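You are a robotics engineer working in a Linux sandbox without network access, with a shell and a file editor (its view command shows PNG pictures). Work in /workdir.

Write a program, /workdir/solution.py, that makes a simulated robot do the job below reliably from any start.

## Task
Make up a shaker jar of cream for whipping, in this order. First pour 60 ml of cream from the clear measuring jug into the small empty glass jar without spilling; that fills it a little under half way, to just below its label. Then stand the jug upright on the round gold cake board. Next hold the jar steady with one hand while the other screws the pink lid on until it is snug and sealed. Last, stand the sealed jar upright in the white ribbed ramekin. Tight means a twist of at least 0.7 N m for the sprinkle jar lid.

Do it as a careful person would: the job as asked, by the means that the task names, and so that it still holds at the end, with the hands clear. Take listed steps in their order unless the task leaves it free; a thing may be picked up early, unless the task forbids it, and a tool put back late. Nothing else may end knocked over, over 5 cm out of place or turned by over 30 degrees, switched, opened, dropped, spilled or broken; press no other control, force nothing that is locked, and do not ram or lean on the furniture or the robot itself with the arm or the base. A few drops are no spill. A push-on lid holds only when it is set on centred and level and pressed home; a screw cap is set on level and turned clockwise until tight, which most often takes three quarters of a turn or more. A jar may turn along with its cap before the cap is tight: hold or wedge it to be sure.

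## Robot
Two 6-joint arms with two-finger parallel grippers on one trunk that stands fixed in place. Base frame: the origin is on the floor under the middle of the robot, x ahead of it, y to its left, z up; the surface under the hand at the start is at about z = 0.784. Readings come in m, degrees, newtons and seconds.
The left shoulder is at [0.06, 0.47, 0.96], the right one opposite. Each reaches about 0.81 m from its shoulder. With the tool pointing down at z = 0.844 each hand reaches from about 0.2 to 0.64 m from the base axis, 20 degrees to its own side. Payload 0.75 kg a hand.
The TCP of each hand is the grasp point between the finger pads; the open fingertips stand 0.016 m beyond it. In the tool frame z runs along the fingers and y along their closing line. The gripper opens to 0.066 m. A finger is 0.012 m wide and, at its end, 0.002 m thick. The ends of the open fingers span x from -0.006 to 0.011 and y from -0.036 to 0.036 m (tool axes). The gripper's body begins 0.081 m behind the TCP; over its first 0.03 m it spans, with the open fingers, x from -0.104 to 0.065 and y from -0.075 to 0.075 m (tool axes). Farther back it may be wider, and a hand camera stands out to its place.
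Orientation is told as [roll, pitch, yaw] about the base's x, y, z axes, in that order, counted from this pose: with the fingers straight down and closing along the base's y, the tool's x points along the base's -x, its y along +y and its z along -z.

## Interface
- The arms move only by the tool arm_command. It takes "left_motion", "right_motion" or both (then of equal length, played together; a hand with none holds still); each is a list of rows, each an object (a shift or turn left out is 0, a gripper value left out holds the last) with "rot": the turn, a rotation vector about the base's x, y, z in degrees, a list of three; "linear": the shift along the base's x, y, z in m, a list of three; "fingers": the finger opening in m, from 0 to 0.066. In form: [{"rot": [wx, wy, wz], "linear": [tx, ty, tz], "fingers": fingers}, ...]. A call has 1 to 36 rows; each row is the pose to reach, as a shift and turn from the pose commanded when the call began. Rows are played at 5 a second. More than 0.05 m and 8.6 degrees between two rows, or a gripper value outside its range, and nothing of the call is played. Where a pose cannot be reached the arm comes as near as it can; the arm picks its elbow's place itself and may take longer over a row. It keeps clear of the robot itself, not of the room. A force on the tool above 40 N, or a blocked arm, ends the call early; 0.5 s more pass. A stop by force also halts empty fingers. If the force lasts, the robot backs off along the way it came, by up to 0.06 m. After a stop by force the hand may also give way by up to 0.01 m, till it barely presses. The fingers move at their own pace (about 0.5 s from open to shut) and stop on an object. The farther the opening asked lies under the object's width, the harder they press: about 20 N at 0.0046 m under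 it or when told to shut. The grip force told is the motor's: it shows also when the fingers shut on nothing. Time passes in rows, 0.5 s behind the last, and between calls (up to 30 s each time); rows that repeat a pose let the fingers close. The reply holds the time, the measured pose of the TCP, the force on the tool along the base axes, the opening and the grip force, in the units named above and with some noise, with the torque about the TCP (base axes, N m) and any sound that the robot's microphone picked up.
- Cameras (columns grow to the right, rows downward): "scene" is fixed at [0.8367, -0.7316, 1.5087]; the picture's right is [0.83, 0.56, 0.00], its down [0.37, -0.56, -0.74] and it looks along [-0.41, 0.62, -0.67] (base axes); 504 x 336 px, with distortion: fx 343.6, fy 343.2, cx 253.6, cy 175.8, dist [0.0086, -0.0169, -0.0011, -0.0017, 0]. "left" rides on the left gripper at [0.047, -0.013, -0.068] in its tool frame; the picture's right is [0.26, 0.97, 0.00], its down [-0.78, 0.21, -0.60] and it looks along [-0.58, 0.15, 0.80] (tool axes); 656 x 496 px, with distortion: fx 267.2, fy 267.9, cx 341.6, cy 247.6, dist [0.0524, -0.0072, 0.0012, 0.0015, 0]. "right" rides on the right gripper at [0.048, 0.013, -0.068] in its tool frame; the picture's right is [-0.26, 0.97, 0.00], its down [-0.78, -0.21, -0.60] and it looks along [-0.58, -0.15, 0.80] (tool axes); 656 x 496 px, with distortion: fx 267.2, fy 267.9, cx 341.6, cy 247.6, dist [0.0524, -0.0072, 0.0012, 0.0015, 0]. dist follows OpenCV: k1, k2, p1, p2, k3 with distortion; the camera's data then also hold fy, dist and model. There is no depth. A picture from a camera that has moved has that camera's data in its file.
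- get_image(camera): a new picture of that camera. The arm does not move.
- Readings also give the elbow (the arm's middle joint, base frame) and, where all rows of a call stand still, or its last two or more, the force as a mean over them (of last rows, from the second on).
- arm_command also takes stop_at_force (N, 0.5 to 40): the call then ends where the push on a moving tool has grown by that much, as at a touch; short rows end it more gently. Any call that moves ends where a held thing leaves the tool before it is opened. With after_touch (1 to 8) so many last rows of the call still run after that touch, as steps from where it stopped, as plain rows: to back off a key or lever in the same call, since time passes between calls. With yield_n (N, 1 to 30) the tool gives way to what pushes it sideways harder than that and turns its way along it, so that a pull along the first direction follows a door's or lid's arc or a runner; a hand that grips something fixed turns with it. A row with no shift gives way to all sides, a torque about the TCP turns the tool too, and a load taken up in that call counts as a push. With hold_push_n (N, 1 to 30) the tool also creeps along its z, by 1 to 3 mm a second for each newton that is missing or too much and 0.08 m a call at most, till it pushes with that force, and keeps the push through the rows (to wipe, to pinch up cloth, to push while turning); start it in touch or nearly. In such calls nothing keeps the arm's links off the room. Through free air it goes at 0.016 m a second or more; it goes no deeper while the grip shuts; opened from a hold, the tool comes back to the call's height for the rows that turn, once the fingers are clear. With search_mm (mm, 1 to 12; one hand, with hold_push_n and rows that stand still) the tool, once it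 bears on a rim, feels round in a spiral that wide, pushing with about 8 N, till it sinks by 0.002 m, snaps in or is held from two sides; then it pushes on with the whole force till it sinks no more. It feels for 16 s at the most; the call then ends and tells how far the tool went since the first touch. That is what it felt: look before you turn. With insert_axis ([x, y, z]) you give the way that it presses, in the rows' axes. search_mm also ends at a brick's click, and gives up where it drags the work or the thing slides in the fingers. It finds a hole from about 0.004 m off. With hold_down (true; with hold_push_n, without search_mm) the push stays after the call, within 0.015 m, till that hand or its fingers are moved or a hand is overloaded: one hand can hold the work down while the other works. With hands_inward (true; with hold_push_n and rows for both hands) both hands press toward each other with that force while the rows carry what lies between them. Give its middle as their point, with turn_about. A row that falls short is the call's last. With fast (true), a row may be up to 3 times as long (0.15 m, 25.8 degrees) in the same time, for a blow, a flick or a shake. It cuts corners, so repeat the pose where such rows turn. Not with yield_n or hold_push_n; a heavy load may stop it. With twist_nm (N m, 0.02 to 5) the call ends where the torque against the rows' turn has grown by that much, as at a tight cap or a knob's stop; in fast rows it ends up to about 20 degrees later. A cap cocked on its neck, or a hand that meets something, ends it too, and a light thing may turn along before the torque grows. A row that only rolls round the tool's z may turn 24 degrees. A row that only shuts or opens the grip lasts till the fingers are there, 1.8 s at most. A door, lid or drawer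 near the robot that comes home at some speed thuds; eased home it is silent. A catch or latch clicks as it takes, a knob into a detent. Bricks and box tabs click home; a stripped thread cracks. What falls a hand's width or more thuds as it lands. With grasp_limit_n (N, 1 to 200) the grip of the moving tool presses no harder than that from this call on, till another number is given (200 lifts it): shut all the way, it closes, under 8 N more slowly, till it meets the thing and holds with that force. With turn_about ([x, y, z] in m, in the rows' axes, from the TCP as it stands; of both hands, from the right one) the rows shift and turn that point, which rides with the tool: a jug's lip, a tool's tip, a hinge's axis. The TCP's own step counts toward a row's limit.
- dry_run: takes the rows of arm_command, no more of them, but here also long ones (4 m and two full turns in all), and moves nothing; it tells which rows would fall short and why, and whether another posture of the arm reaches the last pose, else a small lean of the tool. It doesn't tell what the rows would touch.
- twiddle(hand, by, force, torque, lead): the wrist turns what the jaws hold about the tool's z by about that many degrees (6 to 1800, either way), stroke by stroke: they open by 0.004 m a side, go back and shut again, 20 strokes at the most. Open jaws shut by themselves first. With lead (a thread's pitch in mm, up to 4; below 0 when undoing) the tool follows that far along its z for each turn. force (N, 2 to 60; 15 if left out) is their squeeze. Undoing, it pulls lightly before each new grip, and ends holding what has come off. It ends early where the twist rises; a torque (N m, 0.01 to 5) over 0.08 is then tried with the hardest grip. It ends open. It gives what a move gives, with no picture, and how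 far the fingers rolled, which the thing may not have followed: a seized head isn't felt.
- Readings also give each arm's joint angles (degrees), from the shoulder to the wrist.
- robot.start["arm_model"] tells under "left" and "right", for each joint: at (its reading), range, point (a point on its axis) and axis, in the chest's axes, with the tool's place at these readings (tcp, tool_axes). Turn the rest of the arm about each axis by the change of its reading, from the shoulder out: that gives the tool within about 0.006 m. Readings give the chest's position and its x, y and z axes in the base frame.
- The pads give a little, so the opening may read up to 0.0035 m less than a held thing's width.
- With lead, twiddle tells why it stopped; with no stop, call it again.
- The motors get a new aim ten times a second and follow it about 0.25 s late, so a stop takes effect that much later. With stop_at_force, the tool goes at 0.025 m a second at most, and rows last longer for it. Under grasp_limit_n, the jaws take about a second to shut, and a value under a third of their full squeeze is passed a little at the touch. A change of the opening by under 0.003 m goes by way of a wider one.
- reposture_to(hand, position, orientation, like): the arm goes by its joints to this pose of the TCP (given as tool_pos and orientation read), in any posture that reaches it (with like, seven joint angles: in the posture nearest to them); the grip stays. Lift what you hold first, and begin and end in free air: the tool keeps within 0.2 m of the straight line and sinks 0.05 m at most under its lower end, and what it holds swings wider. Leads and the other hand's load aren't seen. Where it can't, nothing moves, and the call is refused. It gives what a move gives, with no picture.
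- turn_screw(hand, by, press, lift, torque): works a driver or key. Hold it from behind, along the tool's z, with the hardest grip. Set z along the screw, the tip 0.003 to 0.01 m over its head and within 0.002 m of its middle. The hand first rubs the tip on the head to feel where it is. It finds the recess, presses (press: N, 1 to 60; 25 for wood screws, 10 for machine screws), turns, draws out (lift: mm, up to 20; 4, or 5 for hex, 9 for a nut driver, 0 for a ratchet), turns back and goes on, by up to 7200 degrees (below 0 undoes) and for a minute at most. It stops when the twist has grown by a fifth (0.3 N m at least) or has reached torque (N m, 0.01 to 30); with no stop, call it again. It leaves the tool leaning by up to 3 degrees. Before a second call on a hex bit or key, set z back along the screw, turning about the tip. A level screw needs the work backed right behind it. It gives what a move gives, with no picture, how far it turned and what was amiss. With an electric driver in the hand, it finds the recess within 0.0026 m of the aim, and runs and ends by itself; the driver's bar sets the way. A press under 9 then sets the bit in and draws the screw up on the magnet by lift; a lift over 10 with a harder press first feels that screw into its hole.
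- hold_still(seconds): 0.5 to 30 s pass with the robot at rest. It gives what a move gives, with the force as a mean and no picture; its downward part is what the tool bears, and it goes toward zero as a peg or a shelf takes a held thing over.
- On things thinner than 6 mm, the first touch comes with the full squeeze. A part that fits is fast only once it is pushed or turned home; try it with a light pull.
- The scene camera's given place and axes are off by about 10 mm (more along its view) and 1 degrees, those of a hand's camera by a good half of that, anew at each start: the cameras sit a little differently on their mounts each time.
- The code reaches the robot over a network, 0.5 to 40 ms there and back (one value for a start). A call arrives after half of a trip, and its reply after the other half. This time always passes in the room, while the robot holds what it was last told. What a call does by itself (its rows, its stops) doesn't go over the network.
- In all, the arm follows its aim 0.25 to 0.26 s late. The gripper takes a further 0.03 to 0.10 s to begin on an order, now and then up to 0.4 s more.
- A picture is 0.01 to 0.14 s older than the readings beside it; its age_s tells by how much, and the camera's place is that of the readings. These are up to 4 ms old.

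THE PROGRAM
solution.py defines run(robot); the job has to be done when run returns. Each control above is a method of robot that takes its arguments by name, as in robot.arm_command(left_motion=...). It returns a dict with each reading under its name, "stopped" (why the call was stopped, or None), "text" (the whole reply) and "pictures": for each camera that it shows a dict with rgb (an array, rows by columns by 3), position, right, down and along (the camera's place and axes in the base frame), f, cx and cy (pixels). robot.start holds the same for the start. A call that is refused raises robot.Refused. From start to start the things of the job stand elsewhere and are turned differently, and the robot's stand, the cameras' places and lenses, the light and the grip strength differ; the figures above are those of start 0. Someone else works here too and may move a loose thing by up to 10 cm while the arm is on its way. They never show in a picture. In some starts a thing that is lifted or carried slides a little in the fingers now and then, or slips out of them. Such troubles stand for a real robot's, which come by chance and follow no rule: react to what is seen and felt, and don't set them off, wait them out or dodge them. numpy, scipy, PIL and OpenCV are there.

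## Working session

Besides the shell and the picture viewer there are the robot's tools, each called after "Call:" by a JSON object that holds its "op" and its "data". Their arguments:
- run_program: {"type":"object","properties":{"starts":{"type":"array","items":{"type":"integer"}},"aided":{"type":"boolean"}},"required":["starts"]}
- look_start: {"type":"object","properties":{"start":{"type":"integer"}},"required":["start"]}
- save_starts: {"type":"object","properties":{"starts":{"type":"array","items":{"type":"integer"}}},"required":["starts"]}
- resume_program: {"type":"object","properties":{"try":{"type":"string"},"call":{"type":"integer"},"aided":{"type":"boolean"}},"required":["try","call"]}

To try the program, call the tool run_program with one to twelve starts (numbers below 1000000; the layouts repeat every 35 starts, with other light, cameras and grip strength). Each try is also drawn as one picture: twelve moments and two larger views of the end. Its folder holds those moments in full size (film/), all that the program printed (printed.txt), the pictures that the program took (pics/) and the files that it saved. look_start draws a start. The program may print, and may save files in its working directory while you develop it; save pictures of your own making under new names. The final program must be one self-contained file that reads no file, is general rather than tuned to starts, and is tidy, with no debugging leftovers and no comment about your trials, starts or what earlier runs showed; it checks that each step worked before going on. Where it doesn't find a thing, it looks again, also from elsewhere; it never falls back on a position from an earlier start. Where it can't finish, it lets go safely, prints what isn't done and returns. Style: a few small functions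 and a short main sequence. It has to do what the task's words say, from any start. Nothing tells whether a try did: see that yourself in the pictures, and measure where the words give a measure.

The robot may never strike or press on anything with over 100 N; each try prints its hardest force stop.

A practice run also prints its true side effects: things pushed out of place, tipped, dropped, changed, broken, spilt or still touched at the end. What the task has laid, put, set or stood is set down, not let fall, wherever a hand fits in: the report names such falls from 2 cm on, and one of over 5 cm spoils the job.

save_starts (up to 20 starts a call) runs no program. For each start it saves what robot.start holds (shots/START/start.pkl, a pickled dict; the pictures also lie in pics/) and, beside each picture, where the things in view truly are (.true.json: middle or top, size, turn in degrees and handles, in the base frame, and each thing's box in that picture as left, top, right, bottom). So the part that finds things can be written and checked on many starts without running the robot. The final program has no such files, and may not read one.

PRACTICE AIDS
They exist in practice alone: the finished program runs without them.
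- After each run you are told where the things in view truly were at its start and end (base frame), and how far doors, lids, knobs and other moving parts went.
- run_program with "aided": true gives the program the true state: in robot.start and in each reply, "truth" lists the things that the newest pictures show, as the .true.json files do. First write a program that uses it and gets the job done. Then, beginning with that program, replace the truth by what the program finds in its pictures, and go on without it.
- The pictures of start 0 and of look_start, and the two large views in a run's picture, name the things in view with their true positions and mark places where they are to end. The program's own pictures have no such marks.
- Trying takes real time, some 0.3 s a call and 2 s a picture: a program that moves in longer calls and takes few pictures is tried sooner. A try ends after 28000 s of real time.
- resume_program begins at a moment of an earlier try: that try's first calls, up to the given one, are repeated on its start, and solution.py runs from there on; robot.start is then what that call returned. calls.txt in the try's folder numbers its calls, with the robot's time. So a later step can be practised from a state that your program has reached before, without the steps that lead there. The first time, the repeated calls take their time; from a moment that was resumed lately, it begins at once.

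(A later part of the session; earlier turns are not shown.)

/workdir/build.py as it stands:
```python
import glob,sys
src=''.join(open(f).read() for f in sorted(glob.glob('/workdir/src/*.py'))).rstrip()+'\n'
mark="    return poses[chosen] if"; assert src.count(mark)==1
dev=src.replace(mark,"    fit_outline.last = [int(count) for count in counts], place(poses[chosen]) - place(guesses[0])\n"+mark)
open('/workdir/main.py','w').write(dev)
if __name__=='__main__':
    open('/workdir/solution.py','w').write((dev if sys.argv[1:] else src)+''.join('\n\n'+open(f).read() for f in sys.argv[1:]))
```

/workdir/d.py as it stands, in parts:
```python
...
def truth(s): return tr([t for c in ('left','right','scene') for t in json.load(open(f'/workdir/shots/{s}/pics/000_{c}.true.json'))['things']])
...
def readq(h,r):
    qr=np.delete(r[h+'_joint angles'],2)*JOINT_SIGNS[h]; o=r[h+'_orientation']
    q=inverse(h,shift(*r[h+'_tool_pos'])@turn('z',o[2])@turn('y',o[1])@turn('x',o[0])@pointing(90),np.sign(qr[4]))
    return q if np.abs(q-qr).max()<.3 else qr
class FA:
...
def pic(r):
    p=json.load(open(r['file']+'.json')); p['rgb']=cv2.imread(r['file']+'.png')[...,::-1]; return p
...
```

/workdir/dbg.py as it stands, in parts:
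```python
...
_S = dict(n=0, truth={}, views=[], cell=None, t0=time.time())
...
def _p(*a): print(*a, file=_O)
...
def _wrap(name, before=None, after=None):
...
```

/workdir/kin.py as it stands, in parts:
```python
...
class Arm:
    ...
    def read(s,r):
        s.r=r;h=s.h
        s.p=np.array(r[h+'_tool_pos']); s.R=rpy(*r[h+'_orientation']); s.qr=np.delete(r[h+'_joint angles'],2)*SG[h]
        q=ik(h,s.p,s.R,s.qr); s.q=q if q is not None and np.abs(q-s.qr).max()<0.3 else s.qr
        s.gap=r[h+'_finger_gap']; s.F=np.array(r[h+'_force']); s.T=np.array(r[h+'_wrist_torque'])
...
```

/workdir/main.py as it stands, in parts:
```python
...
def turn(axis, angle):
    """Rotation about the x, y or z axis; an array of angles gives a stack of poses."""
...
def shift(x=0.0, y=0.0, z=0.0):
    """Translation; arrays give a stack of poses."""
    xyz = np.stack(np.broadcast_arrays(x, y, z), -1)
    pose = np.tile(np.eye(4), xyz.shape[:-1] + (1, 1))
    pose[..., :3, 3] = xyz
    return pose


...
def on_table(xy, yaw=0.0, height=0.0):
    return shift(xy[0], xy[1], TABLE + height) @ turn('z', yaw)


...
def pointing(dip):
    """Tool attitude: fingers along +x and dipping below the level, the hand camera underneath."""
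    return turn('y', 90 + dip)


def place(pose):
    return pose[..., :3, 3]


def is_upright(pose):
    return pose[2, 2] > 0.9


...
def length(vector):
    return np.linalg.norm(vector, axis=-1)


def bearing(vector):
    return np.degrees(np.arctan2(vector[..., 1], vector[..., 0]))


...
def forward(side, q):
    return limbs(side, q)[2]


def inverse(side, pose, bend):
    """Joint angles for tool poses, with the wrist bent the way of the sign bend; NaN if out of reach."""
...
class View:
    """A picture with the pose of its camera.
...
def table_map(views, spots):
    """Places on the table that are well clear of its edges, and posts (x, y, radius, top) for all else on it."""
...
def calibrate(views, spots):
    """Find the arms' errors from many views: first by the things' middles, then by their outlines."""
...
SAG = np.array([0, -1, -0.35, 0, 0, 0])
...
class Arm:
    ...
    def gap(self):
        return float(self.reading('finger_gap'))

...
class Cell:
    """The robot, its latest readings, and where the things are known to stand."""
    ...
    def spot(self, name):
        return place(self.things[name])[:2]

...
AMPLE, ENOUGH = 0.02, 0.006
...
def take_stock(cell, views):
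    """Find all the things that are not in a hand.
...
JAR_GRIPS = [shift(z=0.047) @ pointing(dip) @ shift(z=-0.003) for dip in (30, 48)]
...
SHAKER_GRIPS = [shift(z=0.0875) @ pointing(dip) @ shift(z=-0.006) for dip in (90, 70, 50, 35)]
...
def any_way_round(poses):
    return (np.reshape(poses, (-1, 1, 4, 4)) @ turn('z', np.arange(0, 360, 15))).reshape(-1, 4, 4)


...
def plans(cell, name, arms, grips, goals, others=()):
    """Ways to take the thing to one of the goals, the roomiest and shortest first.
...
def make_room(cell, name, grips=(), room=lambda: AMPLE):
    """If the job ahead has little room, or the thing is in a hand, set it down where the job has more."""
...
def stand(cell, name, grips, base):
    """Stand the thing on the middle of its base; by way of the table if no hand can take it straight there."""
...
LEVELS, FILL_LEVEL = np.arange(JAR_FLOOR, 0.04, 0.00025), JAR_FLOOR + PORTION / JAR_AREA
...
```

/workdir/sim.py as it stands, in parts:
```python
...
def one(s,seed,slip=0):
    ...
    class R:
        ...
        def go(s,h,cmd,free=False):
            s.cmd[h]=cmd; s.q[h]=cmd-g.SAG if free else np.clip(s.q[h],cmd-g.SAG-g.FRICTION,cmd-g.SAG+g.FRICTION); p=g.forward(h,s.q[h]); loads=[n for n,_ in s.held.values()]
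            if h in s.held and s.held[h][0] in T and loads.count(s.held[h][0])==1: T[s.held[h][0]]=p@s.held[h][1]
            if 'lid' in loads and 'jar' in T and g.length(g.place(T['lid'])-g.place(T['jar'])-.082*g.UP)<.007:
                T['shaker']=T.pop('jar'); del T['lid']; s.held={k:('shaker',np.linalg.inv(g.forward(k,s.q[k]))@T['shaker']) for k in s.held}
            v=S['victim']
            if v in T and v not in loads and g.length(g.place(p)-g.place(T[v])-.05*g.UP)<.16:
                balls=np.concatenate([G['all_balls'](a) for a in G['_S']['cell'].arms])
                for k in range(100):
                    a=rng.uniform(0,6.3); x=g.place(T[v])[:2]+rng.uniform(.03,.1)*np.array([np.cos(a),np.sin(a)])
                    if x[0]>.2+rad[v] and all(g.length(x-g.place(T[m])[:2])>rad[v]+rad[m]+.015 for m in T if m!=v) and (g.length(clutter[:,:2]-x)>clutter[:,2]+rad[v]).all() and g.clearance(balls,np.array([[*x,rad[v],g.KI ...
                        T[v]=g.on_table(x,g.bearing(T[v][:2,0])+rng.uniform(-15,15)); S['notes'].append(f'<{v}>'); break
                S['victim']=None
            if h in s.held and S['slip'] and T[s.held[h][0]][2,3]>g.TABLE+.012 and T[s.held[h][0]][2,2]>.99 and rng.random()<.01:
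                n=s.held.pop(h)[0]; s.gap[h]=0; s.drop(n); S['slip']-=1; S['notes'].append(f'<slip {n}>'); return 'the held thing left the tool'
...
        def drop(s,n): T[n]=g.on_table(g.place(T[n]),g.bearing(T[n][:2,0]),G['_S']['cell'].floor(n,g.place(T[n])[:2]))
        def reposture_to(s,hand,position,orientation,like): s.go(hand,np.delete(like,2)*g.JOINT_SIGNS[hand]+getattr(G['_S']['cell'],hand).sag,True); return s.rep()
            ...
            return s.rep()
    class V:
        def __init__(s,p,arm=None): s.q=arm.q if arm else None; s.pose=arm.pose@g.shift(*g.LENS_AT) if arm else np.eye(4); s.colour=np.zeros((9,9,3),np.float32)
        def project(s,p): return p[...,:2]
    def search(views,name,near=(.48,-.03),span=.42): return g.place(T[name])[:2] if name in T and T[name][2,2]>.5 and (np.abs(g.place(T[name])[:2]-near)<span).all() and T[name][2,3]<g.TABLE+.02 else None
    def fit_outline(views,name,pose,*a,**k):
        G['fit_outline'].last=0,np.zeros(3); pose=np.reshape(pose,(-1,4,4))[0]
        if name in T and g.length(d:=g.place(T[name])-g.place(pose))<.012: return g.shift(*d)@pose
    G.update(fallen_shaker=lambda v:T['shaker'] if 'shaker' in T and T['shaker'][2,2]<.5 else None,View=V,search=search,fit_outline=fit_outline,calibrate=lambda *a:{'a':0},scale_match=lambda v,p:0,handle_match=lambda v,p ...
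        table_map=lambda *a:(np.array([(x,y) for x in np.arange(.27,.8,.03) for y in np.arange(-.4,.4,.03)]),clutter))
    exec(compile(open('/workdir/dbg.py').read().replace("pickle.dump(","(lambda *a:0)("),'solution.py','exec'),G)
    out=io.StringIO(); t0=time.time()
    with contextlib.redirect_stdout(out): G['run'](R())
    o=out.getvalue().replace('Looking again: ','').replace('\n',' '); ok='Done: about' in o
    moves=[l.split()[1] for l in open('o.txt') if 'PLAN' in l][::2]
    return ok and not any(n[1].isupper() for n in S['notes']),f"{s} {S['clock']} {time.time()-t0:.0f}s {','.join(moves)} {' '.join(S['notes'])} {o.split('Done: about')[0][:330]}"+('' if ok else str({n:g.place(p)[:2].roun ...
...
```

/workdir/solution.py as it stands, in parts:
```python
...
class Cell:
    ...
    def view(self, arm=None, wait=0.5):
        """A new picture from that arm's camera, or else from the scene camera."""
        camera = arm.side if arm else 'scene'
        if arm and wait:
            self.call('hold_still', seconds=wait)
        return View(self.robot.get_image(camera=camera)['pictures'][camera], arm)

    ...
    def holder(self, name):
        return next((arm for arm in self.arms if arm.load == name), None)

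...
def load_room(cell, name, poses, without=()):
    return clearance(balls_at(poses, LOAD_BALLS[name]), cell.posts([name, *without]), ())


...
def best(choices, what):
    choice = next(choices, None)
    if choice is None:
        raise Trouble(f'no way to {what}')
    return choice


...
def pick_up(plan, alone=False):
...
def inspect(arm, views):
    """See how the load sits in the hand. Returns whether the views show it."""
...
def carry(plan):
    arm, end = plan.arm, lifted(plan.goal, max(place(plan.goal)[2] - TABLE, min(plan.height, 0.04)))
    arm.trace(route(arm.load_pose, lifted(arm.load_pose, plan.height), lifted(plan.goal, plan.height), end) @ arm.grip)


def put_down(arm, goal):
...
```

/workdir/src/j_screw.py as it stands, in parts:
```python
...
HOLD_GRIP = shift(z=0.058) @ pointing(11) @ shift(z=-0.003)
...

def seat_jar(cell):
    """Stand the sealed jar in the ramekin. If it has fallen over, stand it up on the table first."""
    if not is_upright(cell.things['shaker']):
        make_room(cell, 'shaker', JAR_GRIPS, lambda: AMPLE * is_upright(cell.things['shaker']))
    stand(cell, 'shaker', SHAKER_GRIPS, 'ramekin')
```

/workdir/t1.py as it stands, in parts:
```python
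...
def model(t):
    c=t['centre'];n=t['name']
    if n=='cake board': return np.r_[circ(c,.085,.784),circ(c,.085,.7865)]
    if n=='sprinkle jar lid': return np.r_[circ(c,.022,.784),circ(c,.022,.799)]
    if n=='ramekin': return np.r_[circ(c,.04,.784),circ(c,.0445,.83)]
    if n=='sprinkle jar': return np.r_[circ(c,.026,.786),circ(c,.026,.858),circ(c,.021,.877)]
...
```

```bash
cd /workdir; python - <<'E'
s=open('sim.py').read()
s=s.replace("""        def drop(s,n):""","""            if os.environ.get('FALL') and not S.get('fell') and h in s.held and s.held[h][0]=='shaker' and S['turn']>240 and T['shaker'][2,3]>g.TABLE+.03:
                S['fell']=1; s.held.pop(h); s.gap[h]=0
                for k in range(1000):
                    x=g.place(T['shaker'])[:2]+rng.uniform(-.07,.07,2); p=g.on_table(x,rng.uniform(0,360),.026)@g.turn('y',90)@g.shift(z=-.05)
                    if all(g.length(g.place(p@g.shift(z=z))[:2]-g.place(T[m])[:2])>.026+rad[m] for m in T if m!='shaker' for z in(0,.05,.09)) and x[0]>.24: break
                T['shaker']=p; S['notes'].append(f'<fall {x.round(2)} {g.bearing(p[:2,2]):.0f}>'); return 'the held thing left the tool'
        def drop(s,n):""")
s=s.replace("if name in T and (np.abs(g.place(T[name])[:2]-near)<span).all() and T[name][2,3]<g.TABLE+.02 else None","if name in T and T[name][2,2]>.5 and (np.abs(g.place(T[name])[:2]-near)<span).all() and T[name][2,3]<g.TABLE+.02 else None")
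s=s.replace("G.update(View=V,","G.update(fallen_shaker=lambda v:T['shaker'] if 'shaker' in T and T['shaker'][2,2]<.5 else None,View=V,")
open('sim.py','w').write(s)
E
python -c "import build"; time FALL=1 python sim.py 0 "range(35)" v | cut -c1-260
```

```text
Still running in the background as job /tmp/bash_jobs.1000/c9ec9b22fc58 (pid 16530).
```

```bash
cd /workdir; nproc; ls -lt tmp/sim*/o.txt | head -20; for f in $(ls -t tmp/sim*/o.txt | head -4); do echo $f; grep -E "TROUBLE|PLAN shaker|END" $f | cut -c1-200 | head -8; done
```

```text
2
-rw-r--r-- 1 agent agent 28980 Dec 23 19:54 tmp/sim22/o.txt
-rw-r--r-- 1 agent agent 25275 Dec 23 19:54 tmp/sim23/o.txt
-rw-r--r-- 1 agent agent 56536 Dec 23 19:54 tmp/sim20/o.txt
-rw-r--r-- 1 agent agent 63392 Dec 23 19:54 tmp/sim21/o.txt
-rw-r--r-- 1 agent agent 56775 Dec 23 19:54 tmp/sim18/o.txt
-rw-r--r-- 1 agent agent 56959 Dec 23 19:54 tmp/sim19/o.txt
-rw-r--r-- 1 agent agent 57085 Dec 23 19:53 tmp/sim17/o.txt
-rw-r--r-- 1 agent agent 57469 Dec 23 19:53 tmp/sim16/o.txt
-rw-r--r-- 1 agent agent 72351 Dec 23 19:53 tmp/sim12/o.txt
-rw-r--r-- 1 agent agent 63687 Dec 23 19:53 tmp/sim15/o.txt
-rw-r--r-- 1 agent agent 63563 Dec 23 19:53 tmp/sim14/o.txt
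-rw-r--r-- 1 agent agent 63971 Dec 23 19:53 tmp/sim13/o.txt
-rw-r--r-- 1 agent agent 49873 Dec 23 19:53 tmp/sim11/o.txt
-rw-r--r-- 1 agent agent 57907 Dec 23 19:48 tmp/sim4/o.txt
-rw-r--r-- 1 agent agent 71790 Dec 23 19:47 tmp/sim10/o.txt
-rw-r--r-- 1 agent agent 71649 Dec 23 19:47 tmp/sim9/o.txt
-rw-r--r-- 1 agent agent 63342 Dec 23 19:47 tmp/sim8/o.txt
-rw-r--r-- 1 agent agent 56776 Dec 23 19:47 tmp/sim7/o.txt
-rw-r--r-- 1 agent agent 49098 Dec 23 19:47 tmp/sim6/o.txt
-rw-r--r-- 1 agent agent 55988 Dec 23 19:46 tmp/sim5/o.txt
tmp/sim23/o.txt
tmp/sim22/o.txt
tmp/sim20/o.txt
   PLAN shaker right +1 ['SHAKER3'] [299. -26.]->[540. -37.] turn 15 h75 r20
   PLAN shaker right +1 ['SHAKER3'] [299. -26.]->[540. -37.] turn 15 h75 r20
TROUBLE the held thing left the tool @ seat_jar>stand>transfer>carry
   PLAN shaker left +1 ['JAR1'] [232.2 -65.5]->[232.2 -65.5] turn -97 h45 r18
   PLAN shaker left +1 ['JAR1'] [232.2 -65.5]->[232.2 -65.5] turn -97 h45 r18
   PLAN shaker right +1 ['SHAKER3'] [233.  -66.3]->[540. -37.] turn 15 h75 r20
   PLAN shaker right +1 ['SHAKER3'] [233.  -66.3]->[540. -37.] turn 15 h75 r20
END 563 real 12s {}
tmp/sim21/o.txt
   PLAN shaker left +1 ['SHAKER3'] [300.7  -9.2]->[560.  46.] turn 45 h75 r20
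   PLAN shaker left +1 ['SHAKER3'] [300.7  -9.2]->[560.  46.] turn 45 h75 r20
TROUBLE the held thing left the tool @ seat_jar>stand>transfer>carry
   PLAN shaker right -1 ['JAR0'] [352.5  54.1]->[352.5  54.1] turn -75 h45 r20
   PLAN shaker right -1 ['JAR0'] [352.5  54.1]->[352.5  54.1] turn -75 h45 r20
   PLAN shaker left +1 ['SHAKER3'] [352.7  52.8]->[560.  46.] turn 45 h75 r20
   PLAN shaker left +1 ['SHAKER3'] [352.7  52.8]->[560.  46.] turn 45 h75 r20
END 623 real 11s {}
```

```bash
cd /workdir; cat /tmp/bash_jobs.1000/c9ec9b22fc58/stdout; cat /tmp/bash_jobs.1000/c9ec9b22fc58/rc; for s in 4 11 12; do echo $s; grep -E "TROUBLE|PLAN shaker|END" tmp/sim$s/o.txt | cut -c1-200 | head -8; grep STOCK tmp/sim$s/o.txt | tail -1; done
```

```text
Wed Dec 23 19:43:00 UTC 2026
4
   PLAN shaker left +1 ['SHAKER2'] [323. -30.]->[426.   1.] turn 15 h75 r20
   PLAN shaker left +1 ['SHAKER2'] [323. -30.]->[426.   1.] turn 15 h75 r20
TROUBLE the held thing left the tool @ seat_jar>stand>transfer>carry
TROUBLE no way to move the shaker @ seat_jar>stand>best
TROUBLE no way to move the shaker @ seat_jar>stand>best
TROUBLE no way to move the shaker @ seat_jar>stand>best
TROUBLE no way to move the shaker @ seat_jar>stand>best
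TROUBLE no way to move the shaker @ seat_jar>stand>best
   STOCK ~board(523.0,-310.0,0.0 y0.0 t0.0) ~ramekin(426.0,1.0,23.0 y0.0 t0.0) ~jug(526.7,-323.9,74.5 y-74.5 t0.0) ~shaker(266.9,-17.4,26.0 y135.5 t90.0) 
11
   PLAN shaker left +1 ['SHAKER3'] [308.  72.]->[587. 204.] turn 45 h75 r20
   PLAN shaker left +1 ['SHAKER3'] [308.  72.]->[587. 204.] turn 45 h75 r20
TROUBLE the held thing left the tool @ seat_jar>stand>transfer>carry
TROUBLE no way to move the shaker @ seat_jar>stand>best
TROUBLE no way to move the shaker @ seat_jar>stand>best
TROUBLE no way to move the shaker @ seat_jar>stand>best
TROUBLE no way to move the shaker @ seat_jar>stand>best
TROUBLE no way to move the shaker @ seat_jar>stand>best
   STOCK ~board(598.0,-96.0,0.0 y0.0 t0.0) ~ramekin(587.0,204.0,23.0 y0.0 t0.0) ~jug(605.1,-108.7,74.5 y-60.0 t0.0) ~shaker(258.8,74.0,26.0 y-143.5 t90.0) 
12
   PLAN shaker left +1 ['SHAKER3'] [299.2 -11. ]->[560.  25.] turn 45 h75 r20
   PLAN shaker left +1 ['SHAKER3'] [299.2 -11. ]->[560.  25.] turn 45 h75 r20
TROUBLE the held thing left the tool @ seat_jar>stand>transfer>carry
TROUBLE no way to move the shaker @ seat_jar>stand>best
TROUBLE no way to move the shaker @ seat_jar>stand>best
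TROUBLE no way to move the shaker @ seat_jar>stand>best
TROUBLE no way to move the shaker @ seat_jar>stand>best
TROUBLE no way to move the shaker @ seat_jar>stand>best
   STOCK ~board(574.0,-336.0,0.0 y0.0 t0.0) ~ramekin(560.0,25.0,23.0 y0.0 t0.0) ~jug(577.9,-350.2,74.5 y-75.0 t0.0) ~shaker(263.0,48.3,26.0 y68.2 t90.0) cat: /tmp/bash_jobs.1000/c9ec9b22fc58/rc: No such file or directory
```

```bash
cd /workdir; kill -- -$(cat /tmp/bash_jobs.1000/c9ec9b22fc58/pid) 2>/dev/null; cat /tmp/bash_jobs.1000/c9ec9b22fc58/stdout | cut -c1-120
cat > t66.py <<'E'
import os
os.environ['OMP_NUM_THREADS']=os.environ['OPENBLAS_NUM_THREADS']='1'
from d import *
class R:
    start=start(0)
rng=np.random.default_rng(0); res=[]
rad={'board':.085,'ramekin':.045,'jug':.085}
GR={(d,f):shift(z=0.047)@pointing(d)@turn('z',f)@shift(z=-.003) for d in(15,30,48) for f in(0,180)}
for i in range(105):
    t=truth(i%35); c=Cell(R)
    c.things={n:on_table(t[n]) for n in('board','ramekin')}; c.things['jug']=on_table(t['board'],-70)
    c.clutter=np.array([(*t.get('cup',(t['board']+t['ramekin'])/2+(.08,.03)),.027,.06)])
    for k in range(1000):
        u=rng.random(); x=u*np.array([.31,0])+(1-u)*t['ramekin']+rng.uniform(-.08,.08,2); p=on_table(x,rng.uniform(0,360),.026)@turn('y',90)@shift(z=-.05)
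        if all(length(place(p@shift(z=z))[:2]-c.spot(m))>.026+rad[m] for m in rad for z in(0,.05,.09)) and x[0]>.24 and length(x-c.clutter[0,:2])>.075: break
    c.things['shaker']=p
    row=[any(plans(c,'shaker',c.arms,[g],any_way_round(on_table((.32,0))))) for g in GR.values()]
    res.append(row)
    if not(row[2] or row[4]): print(i,x.round(2),round(bearing(p[:2,2])),round(length(x-t['ramekin']),2),np.array(row,int))
res=np.array(res); print(list(GR),res.mean(0),res[:,[2,4]].any(1).mean(),res[:,[0,2,4]].any(1).mean(),res.any(1).mean())
E
time timeout 200 python t66.py
```

```text
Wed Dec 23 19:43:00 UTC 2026
0 [ 0.38 -0.  ] 6 0.3 [1 0 0 0 0 0]
9 [ 0.52 -0.02] -21 0.08 [0 0 0 0 0 0]
13 [0.66 0.23] -15 0.09 [0 0 0 0 0 0]
14 [0.44 0.13] -28 0.2 [1 0 0 0 0 0]
15 [0.3  0.03] -175 0.26 [1 0 0 1 0 0]
23 [0.49 0.12] -8 0.15 [0 0 0 0 0 0]
26 [0.41 0.13] -68 0.12 [1 0 0 0 0 0]
27 [0.48 0.12] -91 0.13 [1 0 0 0 0 0]
37 [0.31 0.07] 166 0.11 [0 0 0 1 0 1]
42 [0.27 0.04] -53 0.12 [0 0 0 0 0 0]
48 [0.49 0.07] -67 0.14 [0 0 0 0 0 0]
49 [ 0.29 -0.05] 141 0.41 [1 0 0 1 0 0]
54 [0.36 0.11] 72 0.08 [0 0 0 0 0 0]
57 [ 0.31 -0.05] -153 0.18 [1 0 0 1 0 1]
61 [0.44 0.11] 69 0.09 [0 0 0 0 0 0]
62 [ 0.25 -0.  ] 142 0.38 [1 0 0 0 0 0]
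63 [0.48 0.1 ] 59 0.09 [0 0 0 0 0 0]
66 [ 0.29 -0.01] 143 0.2 [1 0 0 1 0 0]
75 [ 0.27 -0.03] -131 0.43 [1 0 0 1 0 0]
79 [0.49 0.03] 128 0.08 [0 0 0 0 0 0]
91 [0.31 0.03] -155 0.25 [1 0 0 1 0 1]
92 [ 0.4  -0.01] 60 0.09 [0 0 0 0 0 0]
93 [0.29 0.02] 170 0.36 [1 0 0 1 0 0]
94 [ 0.53 -0.08] 101 0.1 [0 0 0 0 0 0]
98 [0.33 0.04] 175 0.22 [1 0 0 1 0 1]
[(15, 0), (15, 180), (30, 0), (30, 180), (48, 0), (48, 180)] [0.838 0.    0.733 0.819 0.571 0.695] 0.7619047619047619 0.8857142857142857 0.8952380952380953
real	0m4.960s
user	0m4.752s
sys	0m0.162s
```

```bash
cd /workdir; python - <<'E'
p='src/j_screw.py'; s=open(p).read()
old=s[s.index('def seat_jar'):]
new='''def seat_jar(cell):
    """Stand the sealed jar in the ramekin. If it has fallen over, stand it up on the table first."""
    def room():
        return AMPLE if is_upright(cell.things['shaker']) else -np.inf

    if room() < 0:
        make_room(cell, 'shaker', [*JAR_GRIPS, HOLD_GRIP], room)
    stand(cell, 'shaker', SHAKER_GRIPS, 'ramekin')


'''
open(p,'w').write(s.replace(old,new))
E
sed -i 's/for d in(15,30,48) for f in(0,180)}/for d in(15,30,48) for f in(0,180)}; GR[15,0]=HOLD_GRIP/' t66.py; python t66.py | tail -1
cat > t67.py <<'E'
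from d import *
k='runs/044_start241'; st=start(241)
F=sorted(glob.glob(k+'/pics/*.png'),key=lambda f:int(f.split('/')[-1].split('_')[0]))
G=[int(l.split()[0]) for l in open(k+'/calls.txt') if 'get_image' in l]
class R: start=st
c=Cell(R)
M=dict(zip(G,F[-len(G):])); A={h:FA(h) for h in('left','right')}; mount={}
for h in A:
    A[h].q=readq(h,st); mount[h]=np.linalg.inv(forward(h,A[h].q))@View(st['pictures'][h],A[h]).told
def mk(n):
    h=M[n][:-4].split('_')[-1]; p=pic(dict(file=M[n][:-4])); A[h].q=inverse(h,View(p).told@np.linalg.inv(mount[h]),1); return View(p,A[h])
V=[mk(n) for n in G[1:23]]; t=truth(241); spots={n:t[n] for n in('board','lid','jug')}
print(calibrate(V,spots)); take_stock(c,V)
c.free_spots,c.clutter=table_map(V,{n:c.spot(n) for n in c.things})
c.things['jug']=on_table(c.spot('board'),-70,.002); del c.things['jar'],c.things['lid']; c.things['shaker']=on_table((.31,-.03))
c.calibrated,c.level,c.turned,c.tightness=True,FILL_LEVEL,270,.9
d={k:v for k,v in vars(c).items() if k not in('robot','reply','arms','left','right')}
arms=[(dict(around='shaker',load='shaker',grip=SHAKER_GRIPS[3],bare_sag=SAG.copy()),A['left'].model.errors),({},A['right'].model.errors)]
pickle.dump((d,arms,528),open('tmp/state_528_look_around.pkl','wb')); print(c.clutter,len(c.free_spots))
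E
python t67.py; echo /workdir/tmp/state_528_look_around.pkl > tmp/resume.txt; python build.py dbg.py; ls runs/044_start241; cat runs/044_start241/printed.txt | head
```

```text
[(15, 0), (15, 180), (30, 0), (30, 180), (48, 0), (48, 180)] [0.819 0.    0.733 0.819 0.571 0.695] 0.7619047619047619 0.9142857142857143 0.9238095238095239
{'board': np.float64(0.2586157904999554), 'jar': np.float64(0.30009469785675463), 'jug': np.float64(0.29631942020061425), 'lid': np.float64(0.29009187744253856)}
[[ 0.365  0.33   0.131  0.09 ]
 [ 0.29   0.44   0.06   0.09 ]
 [ 0.42   0.45   0.055  0.09 ]
 [ 0.35   0.46   0.045  0.09 ]
 [ 0.465  0.415  0.032  0.09 ]
 [ 0.42   0.21   0.03   0.09 ]
 [ 0.28   0.23   0.026  0.09 ]
 [ 0.59  -0.055  0.025  0.06 ]
 [ 0.31   0.21   0.023  0.09 ]
 [ 0.45   0.23   0.023  0.09 ]
 [ 0.345  0.2    0.02   0.09 ]
 [ 0.38   0.2    0.02   0.09 ]
 [ 0.25   0.395  0.02   0.09 ]
 [ 0.25   0.485  0.02   0.09 ]
 [ 0.26   0.25   0.019  0.09 ]
 [ 0.245  0.265  0.015  0.09 ]
 [ 0.485  0.385  0.015  0.09 ]
 [ 0.475  0.45   0.015  0.09 ]] 639
calls.txt
film
film.png
pics
printed.txt
solution.py
Looking again: stopped in row 10 (left hand): the held thing left the tool; the commanded pose is now the measured one.
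Looking again: the shaker is not to be seen.
Looking again: the shaker is not to be seen.
Looking again: the shaker is not to be seen.
Looking again: the shaker is not to be seen.
Looking again: the shaker is not to be seen.
Looking again: the shaker is not to be seen.
Looking again: the shaker is not to be seen.
Looking again: the shaker is not to be seen.
Looking again: the shaker is not to be seen.
```

```bash
cd /workdir; cat > exp3.py <<'E'
_stand = stand
_LAY = [((0.36, 0.0), 170), ((0.40, 0.02), 60)]
def stand(cell, name, grips, base):
    if name != 'shaker' or not _LAY: return _stand(cell, name, grips, base)
    spot, yaw = _LAY.pop(0)
    goals = np.array([on_table(np.add(spot, d), yaw + a, .026) @ turn('y', 90) @ shift(z=-.05) for a in (0, 10, -10) for d in ((0, 0), (-.03, -.03), (0, -.06))])
    goals = goals[load_room(cell, 'shaker', goals) > 0.03]
    plan = best(plans(cell, 'shaker', cell.arms, [*JAR_GRIPS, HOLD_GRIP], goals), 'lay it')._replace(height=.05)
    _p('LAYING', place(plan.goal), bearing(plan.goal[:2, 2]))
    pick_up(plan); carry(plan); put_down(plan.arm, plan.goal)
    cell.things['shaker'] = plan.start
E
python build.py dbg.py exp3.py; timeout 100 python -c "
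import ast;ast.parse(open('solution.py').read())"
```

```text
(no output)
```

Call:
{"op": "resume_program", "data": {"try": "044_start241", "call": 528, "aided": true}}

```text
start 241: the program ran to its end; ended at 840 s after 99 calls; force stops 0; side effects: none; picture: runs/046_start241/film.png
truly, at the start (base frame, m): measuring jug middle [0.289, -0.267, 0.856], turned -68.0 degrees; sprinkle jar middle [0.269, -0.061, 0.83], turned -145.0 degrees; cake board middle [0.524, -0.226, 0.785], turned 168.0 degrees; ramekin middle [0.485, 0.025, 0.807], turned -17.0 degrees; sprinkle jar lid middle [0.314, 0.05, 0.791], turned -90.0 degrees; bundled apron middle [0.368, 0.352, 0.844], turned -82.0 degrees; candle cup middle [0.594, -0.05, 0.806], turned -90.0 degrees; bundled apron middle [0.37, 0.365, 0.806], turned -90.0 degrees
truly, at the end (base frame, m): measuring jug middle [0.528, -0.239, 0.859], turned -47.0 degrees; sprinkle jar middle [0.486, 0.027, 0.838], turned -118.0 degrees; cake board middle [0.524, -0.226, 0.785], turned 168.0 degrees; ramekin middle [0.485, 0.025, 0.807], turned -17.0 degrees; bundled apron middle [0.368, 0.352, 0.844], turned -82.0 degrees; bundled apron middle [0.37, 0.365, 0.806], turned -90.0 degrees
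Looking again: no way to lay it.
Looking again: no way to lay it.
Done: about 60 ml of cream, sealed with 0.90 N m.
```

```bash
cd /workdir; grep -vE "tour>|park>" runs/046_start241/o.txt | cut -c1-230 | head -120
```

```text
jug(528,-239,75 y-47 t0) jar(482,24,90 y-119 t4) board(524,-226,1 y168 t0) ramekin(485,25,23 y-17 t0) lid(482,27,132 y47 t4) cup(594,-50,22 y-90 t0)
STEP look_around real 2804s
   FIT board [483, 483] [-0.6 -0.9  0. ] ~board(521.5,-226.6,0.0 y0.0 t0.0)
   FIT ramekin [370, 370] [ 0.7 -0.6  0. ] ~ramekin(481.3,23.8,23.0 y0.0 t0.0)
   FIT jug [260, 261] [-3.1  2.   0. ] ~jug(530.7,-226.8,74.5 y0.0 t0.0)
   STOCK ~board(521.5,-226.6,0.0 y0.0 t0.0) ~ramekin(481.3,23.8,23.0 y0.0 t0.0) ~jug(525.9,-237.6,74.5 y-47.5 t0.0) ~shaker(310.0,-30.0,46.5 y0.0 t0.0) 
   TRUE jug(528,-239,75 y-47 t0) jar(483,25,90 y-119 t4) board(524,-226,1 y168 t0) ramekin(485,25,23 y-17 t0) lid(483,28,132 y47 t4) cup(594,-50,22 y-90 t0)
STEP seat_jar real 2891s
TROUBLE no way to lay it @ seat_jar>stand>best
STEP look_around real 2891s
   FIT board [419, 419] [-1.4 -1.1  0. ] ~board(521.2,-226.7,0.0 y0.0 t0.0)
   FIT ramekin [359, 360] [-0.4 -0.   0. ] ~ramekin(480.9,23.8,23.0 y0.0 t0.0)
   FIT jug [173, 171] [-4.6  2.6  0. ] ~jug(530.0,-226.2,74.5 y0.0 t0.0)
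   STOCK ~board(521.2,-226.7,0.0 y0.0 t0.0) ~ramekin(480.9,23.8,23.0 y0.0 t0.0) ~jug(525.0,-237.3,74.5 y-49.0 t0.0) ~shaker(310.0,-30.0,46.5 y0.0 t0.0) 
   TRUE jug(528,-239,75 y-47 t0) jar(483,25,91 y-119 t4) board(524,-226,1 y168 t0) ramekin(485,25,23 y-17 t0) lid(483,28,134 y47 t4) cup(594,-50,22 y-90 t0)
STEP seat_jar real 2990s
TROUBLE no way to lay it @ seat_jar>stand>best
STEP look_around real 2990s
   FIT board [481, 480] [-1.  2.  0.] ~board(521.1,-226.8,0.0 y0.0 t0.0)
   FIT ramekin [370, 370] [0.  0.2 0. ] ~ramekin(480.9,24.0,23.0 y0.0 t0.0)
   FIT jug [196, 213] [0.2 1.5 0. ] ~jug(531.2,-226.7,74.5 y0.0 t0.0)
   STOCK ~board(521.1,-226.8,0.0 y0.0 t0.0) ~ramekin(480.9,24.0,23.0 y0.0 t0.0) ~jug(526.3,-237.7,74.5 y-48.5 t0.0) ~shaker(310.0,-30.0,46.5 y0.0 t0.0) 
   TRUE jug(528,-239,75 y-47 t0) jar(483,25,92 y-119 t4) board(524,-226,1 y168 t0) ramekin(485,25,23 y-17 t0) lid(483,28,135 y47 t4) cup(594,-50,22 y-90 t0)
STEP seat_jar real 3070s
588 785.3 r seat_jar>stand>stand>transfer>watch>travel>jump rows 0 p [430.5 -61.1 280.3] q6 -15 gap 65.9 0N tz -0.01  lid(483,28,135 y48 t4)  
589 787.4 r seat_jar>stand>stand>transfer>watch>travel>swing rows 8 p [437.1 -48.7 190. ] q6 -15 gap 65.9 0N tz -0.02    
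590 None r seat_jar>stand>stand>transfer>glance>view    
   FIT ramekin [54, 55] [-1.3 -0.3  0.9] ~ramekin(479.6,23.7,23.9 y-0.0 t0.0)
   PLAN shaker left +1 [] [486.8  44.6]->[480.9  24. ] turn -0 h75 r20
591 790.6 l seat_jar>stand>stand>transfer>carry rows 13 p [483.7  26.4 144. ] q6 95 gap 41.8 30N tz -0.32 ~shaker(483.6,21.1,99.6 y-104.4 t1.6) jar(483,11,103 y-119 t16) lid(485,22,144 y47 t16)  
593 None r seat_jar>stand>stand>transfer>views_of>view    
594 792.7  seat_jar>stand>stand>transfer>views_of>view  lid(484,22,144 y47 t16)  
595 None l seat_jar>stand>stand>transfer>views_of>view    
   FIT shaker [122, 59, 11, 124] [ -5.8 -22.1   6.6] ~shaker(480.6,11.3,104.1 y-104.8 t16.0)
   FIT ramekin [34, 33] [-0.7 -1.7  0.9] ~ramekin(480.2,22.4,23.9 y0.0 t0.0)
596 795.4 l seat_jar>stand>stand>transfer>put_down>glide rows 9 p [483.3  26.7 118.8] q6 82 gap 41.8 29N tz -0.25 ~shaker(482.5,22.6,76.5 y-105.4 t1.1) jar(486,25,74 y-119 t2) lid(485,23,117 y48 t2)  
597 796.7 l seat_jar>stand>stand>transfer>put_down>settle rows 4 p [483.   27.5 112.7] q6 82 gap 41.8 29N tz 0.07 ~shaker(481.9,23.4,70.4 y-104.8 t0.7) jar(485,25,69 y-118 t2) lid(484,24,111 y48 t2)  
598 798.0 l seat_jar>stand>stand>transfer>put_down>settle rows 4 p [482.5  28.  109.9] q6 82 gap 41.8 29N tz 0.10 ~shaker(481.1,24.4,67.6 y-104.9 t0.2) jar(484,27,66 y-118 t2) lid(484,25,108 y48 t2)  
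599 799.4 l seat_jar>stand>stand>transfer>put_down>settle rows 4 p [481.4  27.7 108.4] q6 82 gap 41.8 30N tz 0.26 ~shaker(479.9,23.9,66.2 y-105.3 t0.2) jar(483,26,64 y-119 t2) lid(483,24,107 y48 t2)  
600 801.7 l seat_jar>stand>stand>transfer>put_down>glide rows 9 p [483.5  27.3 105.7] q6 83 gap 41.8 30N tz 0.25 ~shaker(482.5,23.2,63.4 y-105.2 t0.9) jar(485,25,61 y-118 t2) lid(485,24,104 y48 t2)  
601 802.8 l seat_jar>stand>stand>transfer>put_down>let_go>set_fingers rows 2 p [484.1  27.5 102.3] q6 83 gap 65.9 0N tz -0.09  jar(486,27,54 y-118 t0) lid(486,27,97 y48 t0)  
602 805.6 l seat_jar>stand>stand>transfer>put_down>let_go>draw_back rows 10 p [496.9  68.5 172.6] q6 83 gap 65.9 0N tz 0.18    
STEP look_around real 3109s
   FIT board [435, 435] [-0.8 -0.7  0. ] ~board(521.4,-226.5,0.0 y0.0 t0.0)
   FIT ramekin [404, 402] [0.2 0.9 0. ] ~ramekin(481.1,24.9,23.0 y0.0 t0.0)
   FIT jug [323, 324] [-3.1  2.6  0. ] ~jug(529.1,-226.2,74.5 y0.0 t0.0)
   FIT shaker [469, 462] [-1.9  3.7  0. ] ~shaker(482.0,27.7,57.5 y0.0 t0.0)
   STOCK ~board(521.4,-226.5,0.0 y0.0 t0.0) ~ramekin(481.1,24.9,23.0 y0.0 t0.0) ~jug(524.3,-237.1,74.5 y-48.0 t0.0) ~shaker(482.0,27.7,57.5 y0.0 t0.0) 
   TRUE jug(528,-239,75 y-47 t0) jar(486,27,54 y-118 t0) board(524,-226,1 y168 t0) ramekin(485,25,23 y-17 t0) lid(486,27,97 y48 t0) cup(594,-50,22 y-90 t0)
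END 627 real 3157s {'jug': (0.528, -0.239, 0.859, -47.0, 0), 'jar': (0.486, 0.027, 0.838, -118.0, 0), 'board': (0.524, -0.226, 0.785, 168.0, 0), 'ramekin': (0.485, 0.025, 0.807, -17.0, 0), 'lid': (0.486, 0.027, 0.881, 48.0, 0), 'c
```

View /workdir/runs/046_start241/film.png

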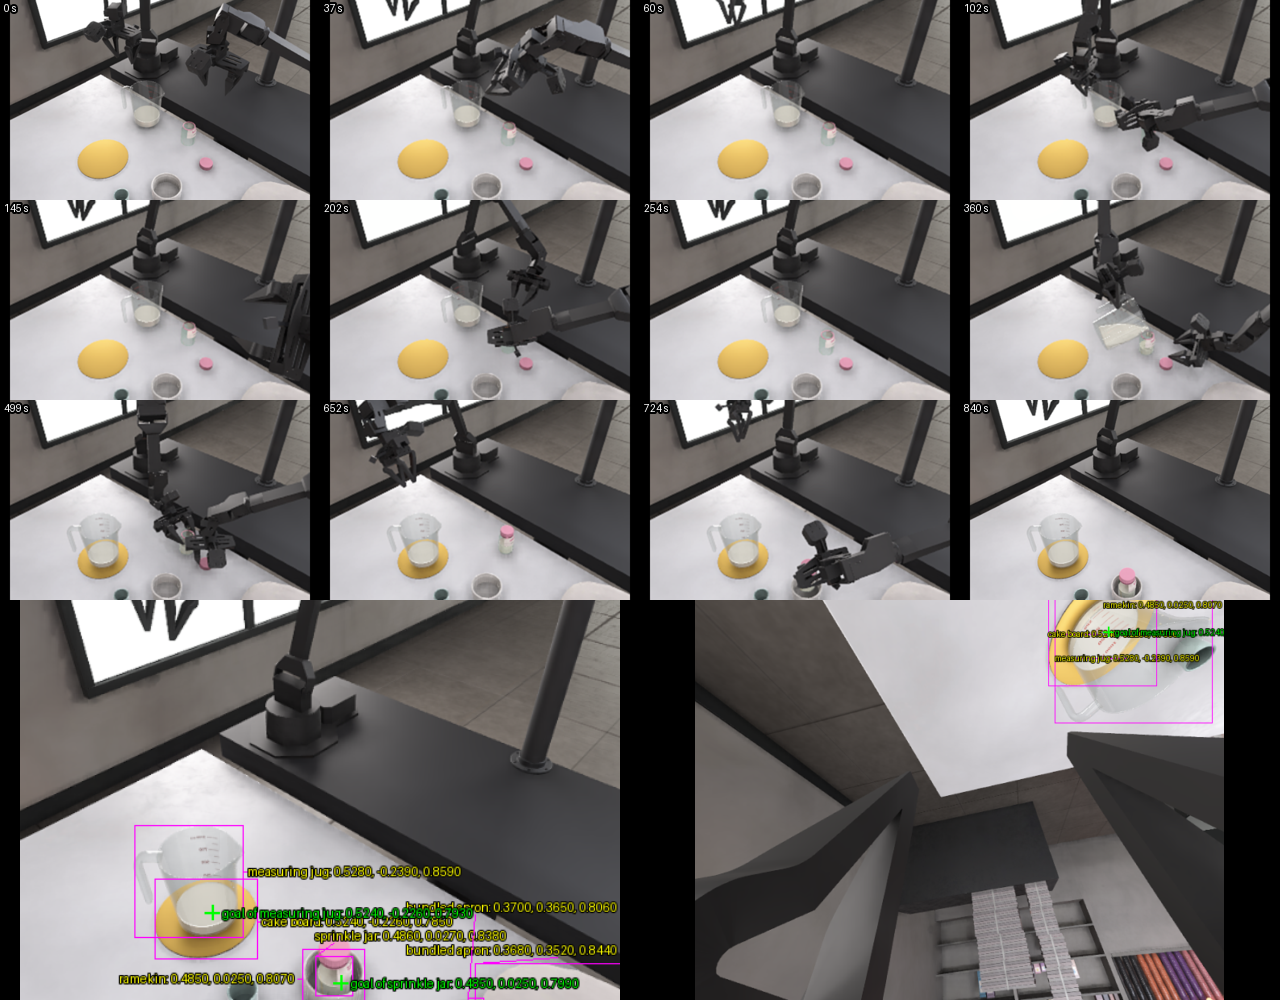

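```bash
cd /workdir; cat > exp3.py <<'E'
_stand = stand
_LAY = [((0.33, -0.03), 170), ((0.35, -0.06), -37)]
class _Over(Exception): pass
def stand(cell, name, grips, base):
    if name != 'shaker': return _stand(cell, name, grips, base)
    if not _LAY: raise _Over()
    if cell.holder('shaker'): make_room(cell, 'shaker')
    spot, yaw = _LAY.pop(0)
    goals = np.array([on_table(np.add(spot, d), yaw + a, .026) @ turn('y', 90) @ shift(z=-.05) for a in (0, 10, -10) for d in ((0, 0), (-.03, -.03), (0, -.06), (0, .05))])
    goals = goals[load_room(cell, 'shaker', goals) > 0.03]
    plan = best(plans(cell, 'shaker', cell.arms, [*JAR_GRIPS, HOLD_GRIP], goals), 'lay it')._replace(height=.05)
    _p('LAYING', place(plan.goal) * 1000, bearing(plan.goal[:2, 2]))
    pick_up(plan); carry(plan); inspect(plan.arm, [cell.view(plan.arm)]); put_down(plan.arm, plan.goal)
    cell.things['shaker'] = plan.start
_wrap('fallen_shaker', after=lambda r, *a: r is not None and _p('   FALLEN', place(r @ shift(z=.0465)) * 1000, bearing(r[:2, 2]), 'true', 'lid' in _S['truth'] and bearing(np.subtract(_S['truth']['lid'][:2], _S['truth']['jar'][:2]))))
E
python build.py dbg.py exp3.py
sed "s#^    out=io.StringIO()#    exec(compile(open('/workdir/exp3.py').read(),'solution.py','exec'),G)\n    out=io.StringIO()#" sim.py > sim3.py; timeout 120 python sim3.py 0 "[31]" v; grep -E "TROUBLE|PLAN shaker|END|LAYING|FALLEN" tmp/sim31/o.txt | cut -c1-200
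```

```text
BAD 31 559 8s jug,jar,jug,jug,lid,shaker,shaker <DROPPED shaker> <DROPPED shaker>  SHAKER_GRIPS, 'ramekin')     ~~~~~^^^^^^^^^^^^^^^^^^^^^^^^^^^^^^^^^^^^^^^^^   File "solution.py", line 6, in stand     from collections import namedtuple                      ^^^^^^^^^^^^^ sol._Over  {'board': [0.52, -0.23], 'ramekin': [0.48, 0.02], 'jug': [0.52, -0.23], 'shaker': [0.31, 0.02]}
0 of 1
LAYING [380. -90. 810.] 180.0
   PLAN shaker right +1 [] [300.8 -40.8]->[380. -90.] turn 75 h50 r20
   PLAN shaker right +1 [] [300.8 -40.8]->[380. -90.] turn 75 h50 r20
LAYING [310.1  20.1 810. ] -37.0
   PLAN shaker right +1 ['JAR0'] [380.1 -89.3]->[310.1  20.1] turn -7 h50 r20
   PLAN shaker right +1 ['JAR0'] [380.1 -89.3]->[310.1  20.1] turn -7 h50 r20
END 558 real 8s {}
```

Call:
{"op": "resume_program", "data": {"try": "044_start241", "call": 528, "aided": true}}

```text
start 241: the program ran to its end; ended at 1162 s after 303 calls; force stops 0; side effects: none; picture: runs/047_start241/film.png
truly, at the start (base frame, m): measuring jug middle [0.289, -0.267, 0.856], turned -68.0 degrees; sprinkle jar middle [0.269, -0.061, 0.83], turned -145.0 degrees; cake board middle [0.524, -0.226, 0.785], turned 168.0 degrees; ramekin middle [0.485, 0.025, 0.807], turned -17.0 degrees; sprinkle jar lid middle [0.314, 0.05, 0.791], turned -90.0 degrees; bundled apron middle [0.368, 0.352, 0.844], turned -82.0 degrees; candle cup middle [0.594, -0.05, 0.806], turned -90.0 degrees; bundled apron middle [0.37, 0.365, 0.806], turned -90.0 degrees
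truly, at the end (base frame, m): measuring jug middle [0.528, -0.239, 0.859], turned -47.0 degrees; sprinkle jar middle [0.308, 0.016, 0.83], turned -15.0 degrees; cake board middle [0.524, -0.226, 0.785], turned 168.0 degrees; ramekin middle [0.485, 0.025, 0.807], turned -17.0 degrees; bundled apron middle [0.368, 0.352, 0.844], turned -82.0 degrees; bundled apron middle [0.37, 0.365, 0.806], turned -90.0 degrees
', SHAKER_GRIPS, 'ramekin')
    ~~~~~^^^^^^^^^^^^^^^^^^^^^^^^^^^^^^^^^^^^^^^^^
  File "solution.py", line 1806, in stand
    if not _LAY: raise _Over()
                 ^^^^^^^^^^^^^
<run_path>._Over
```

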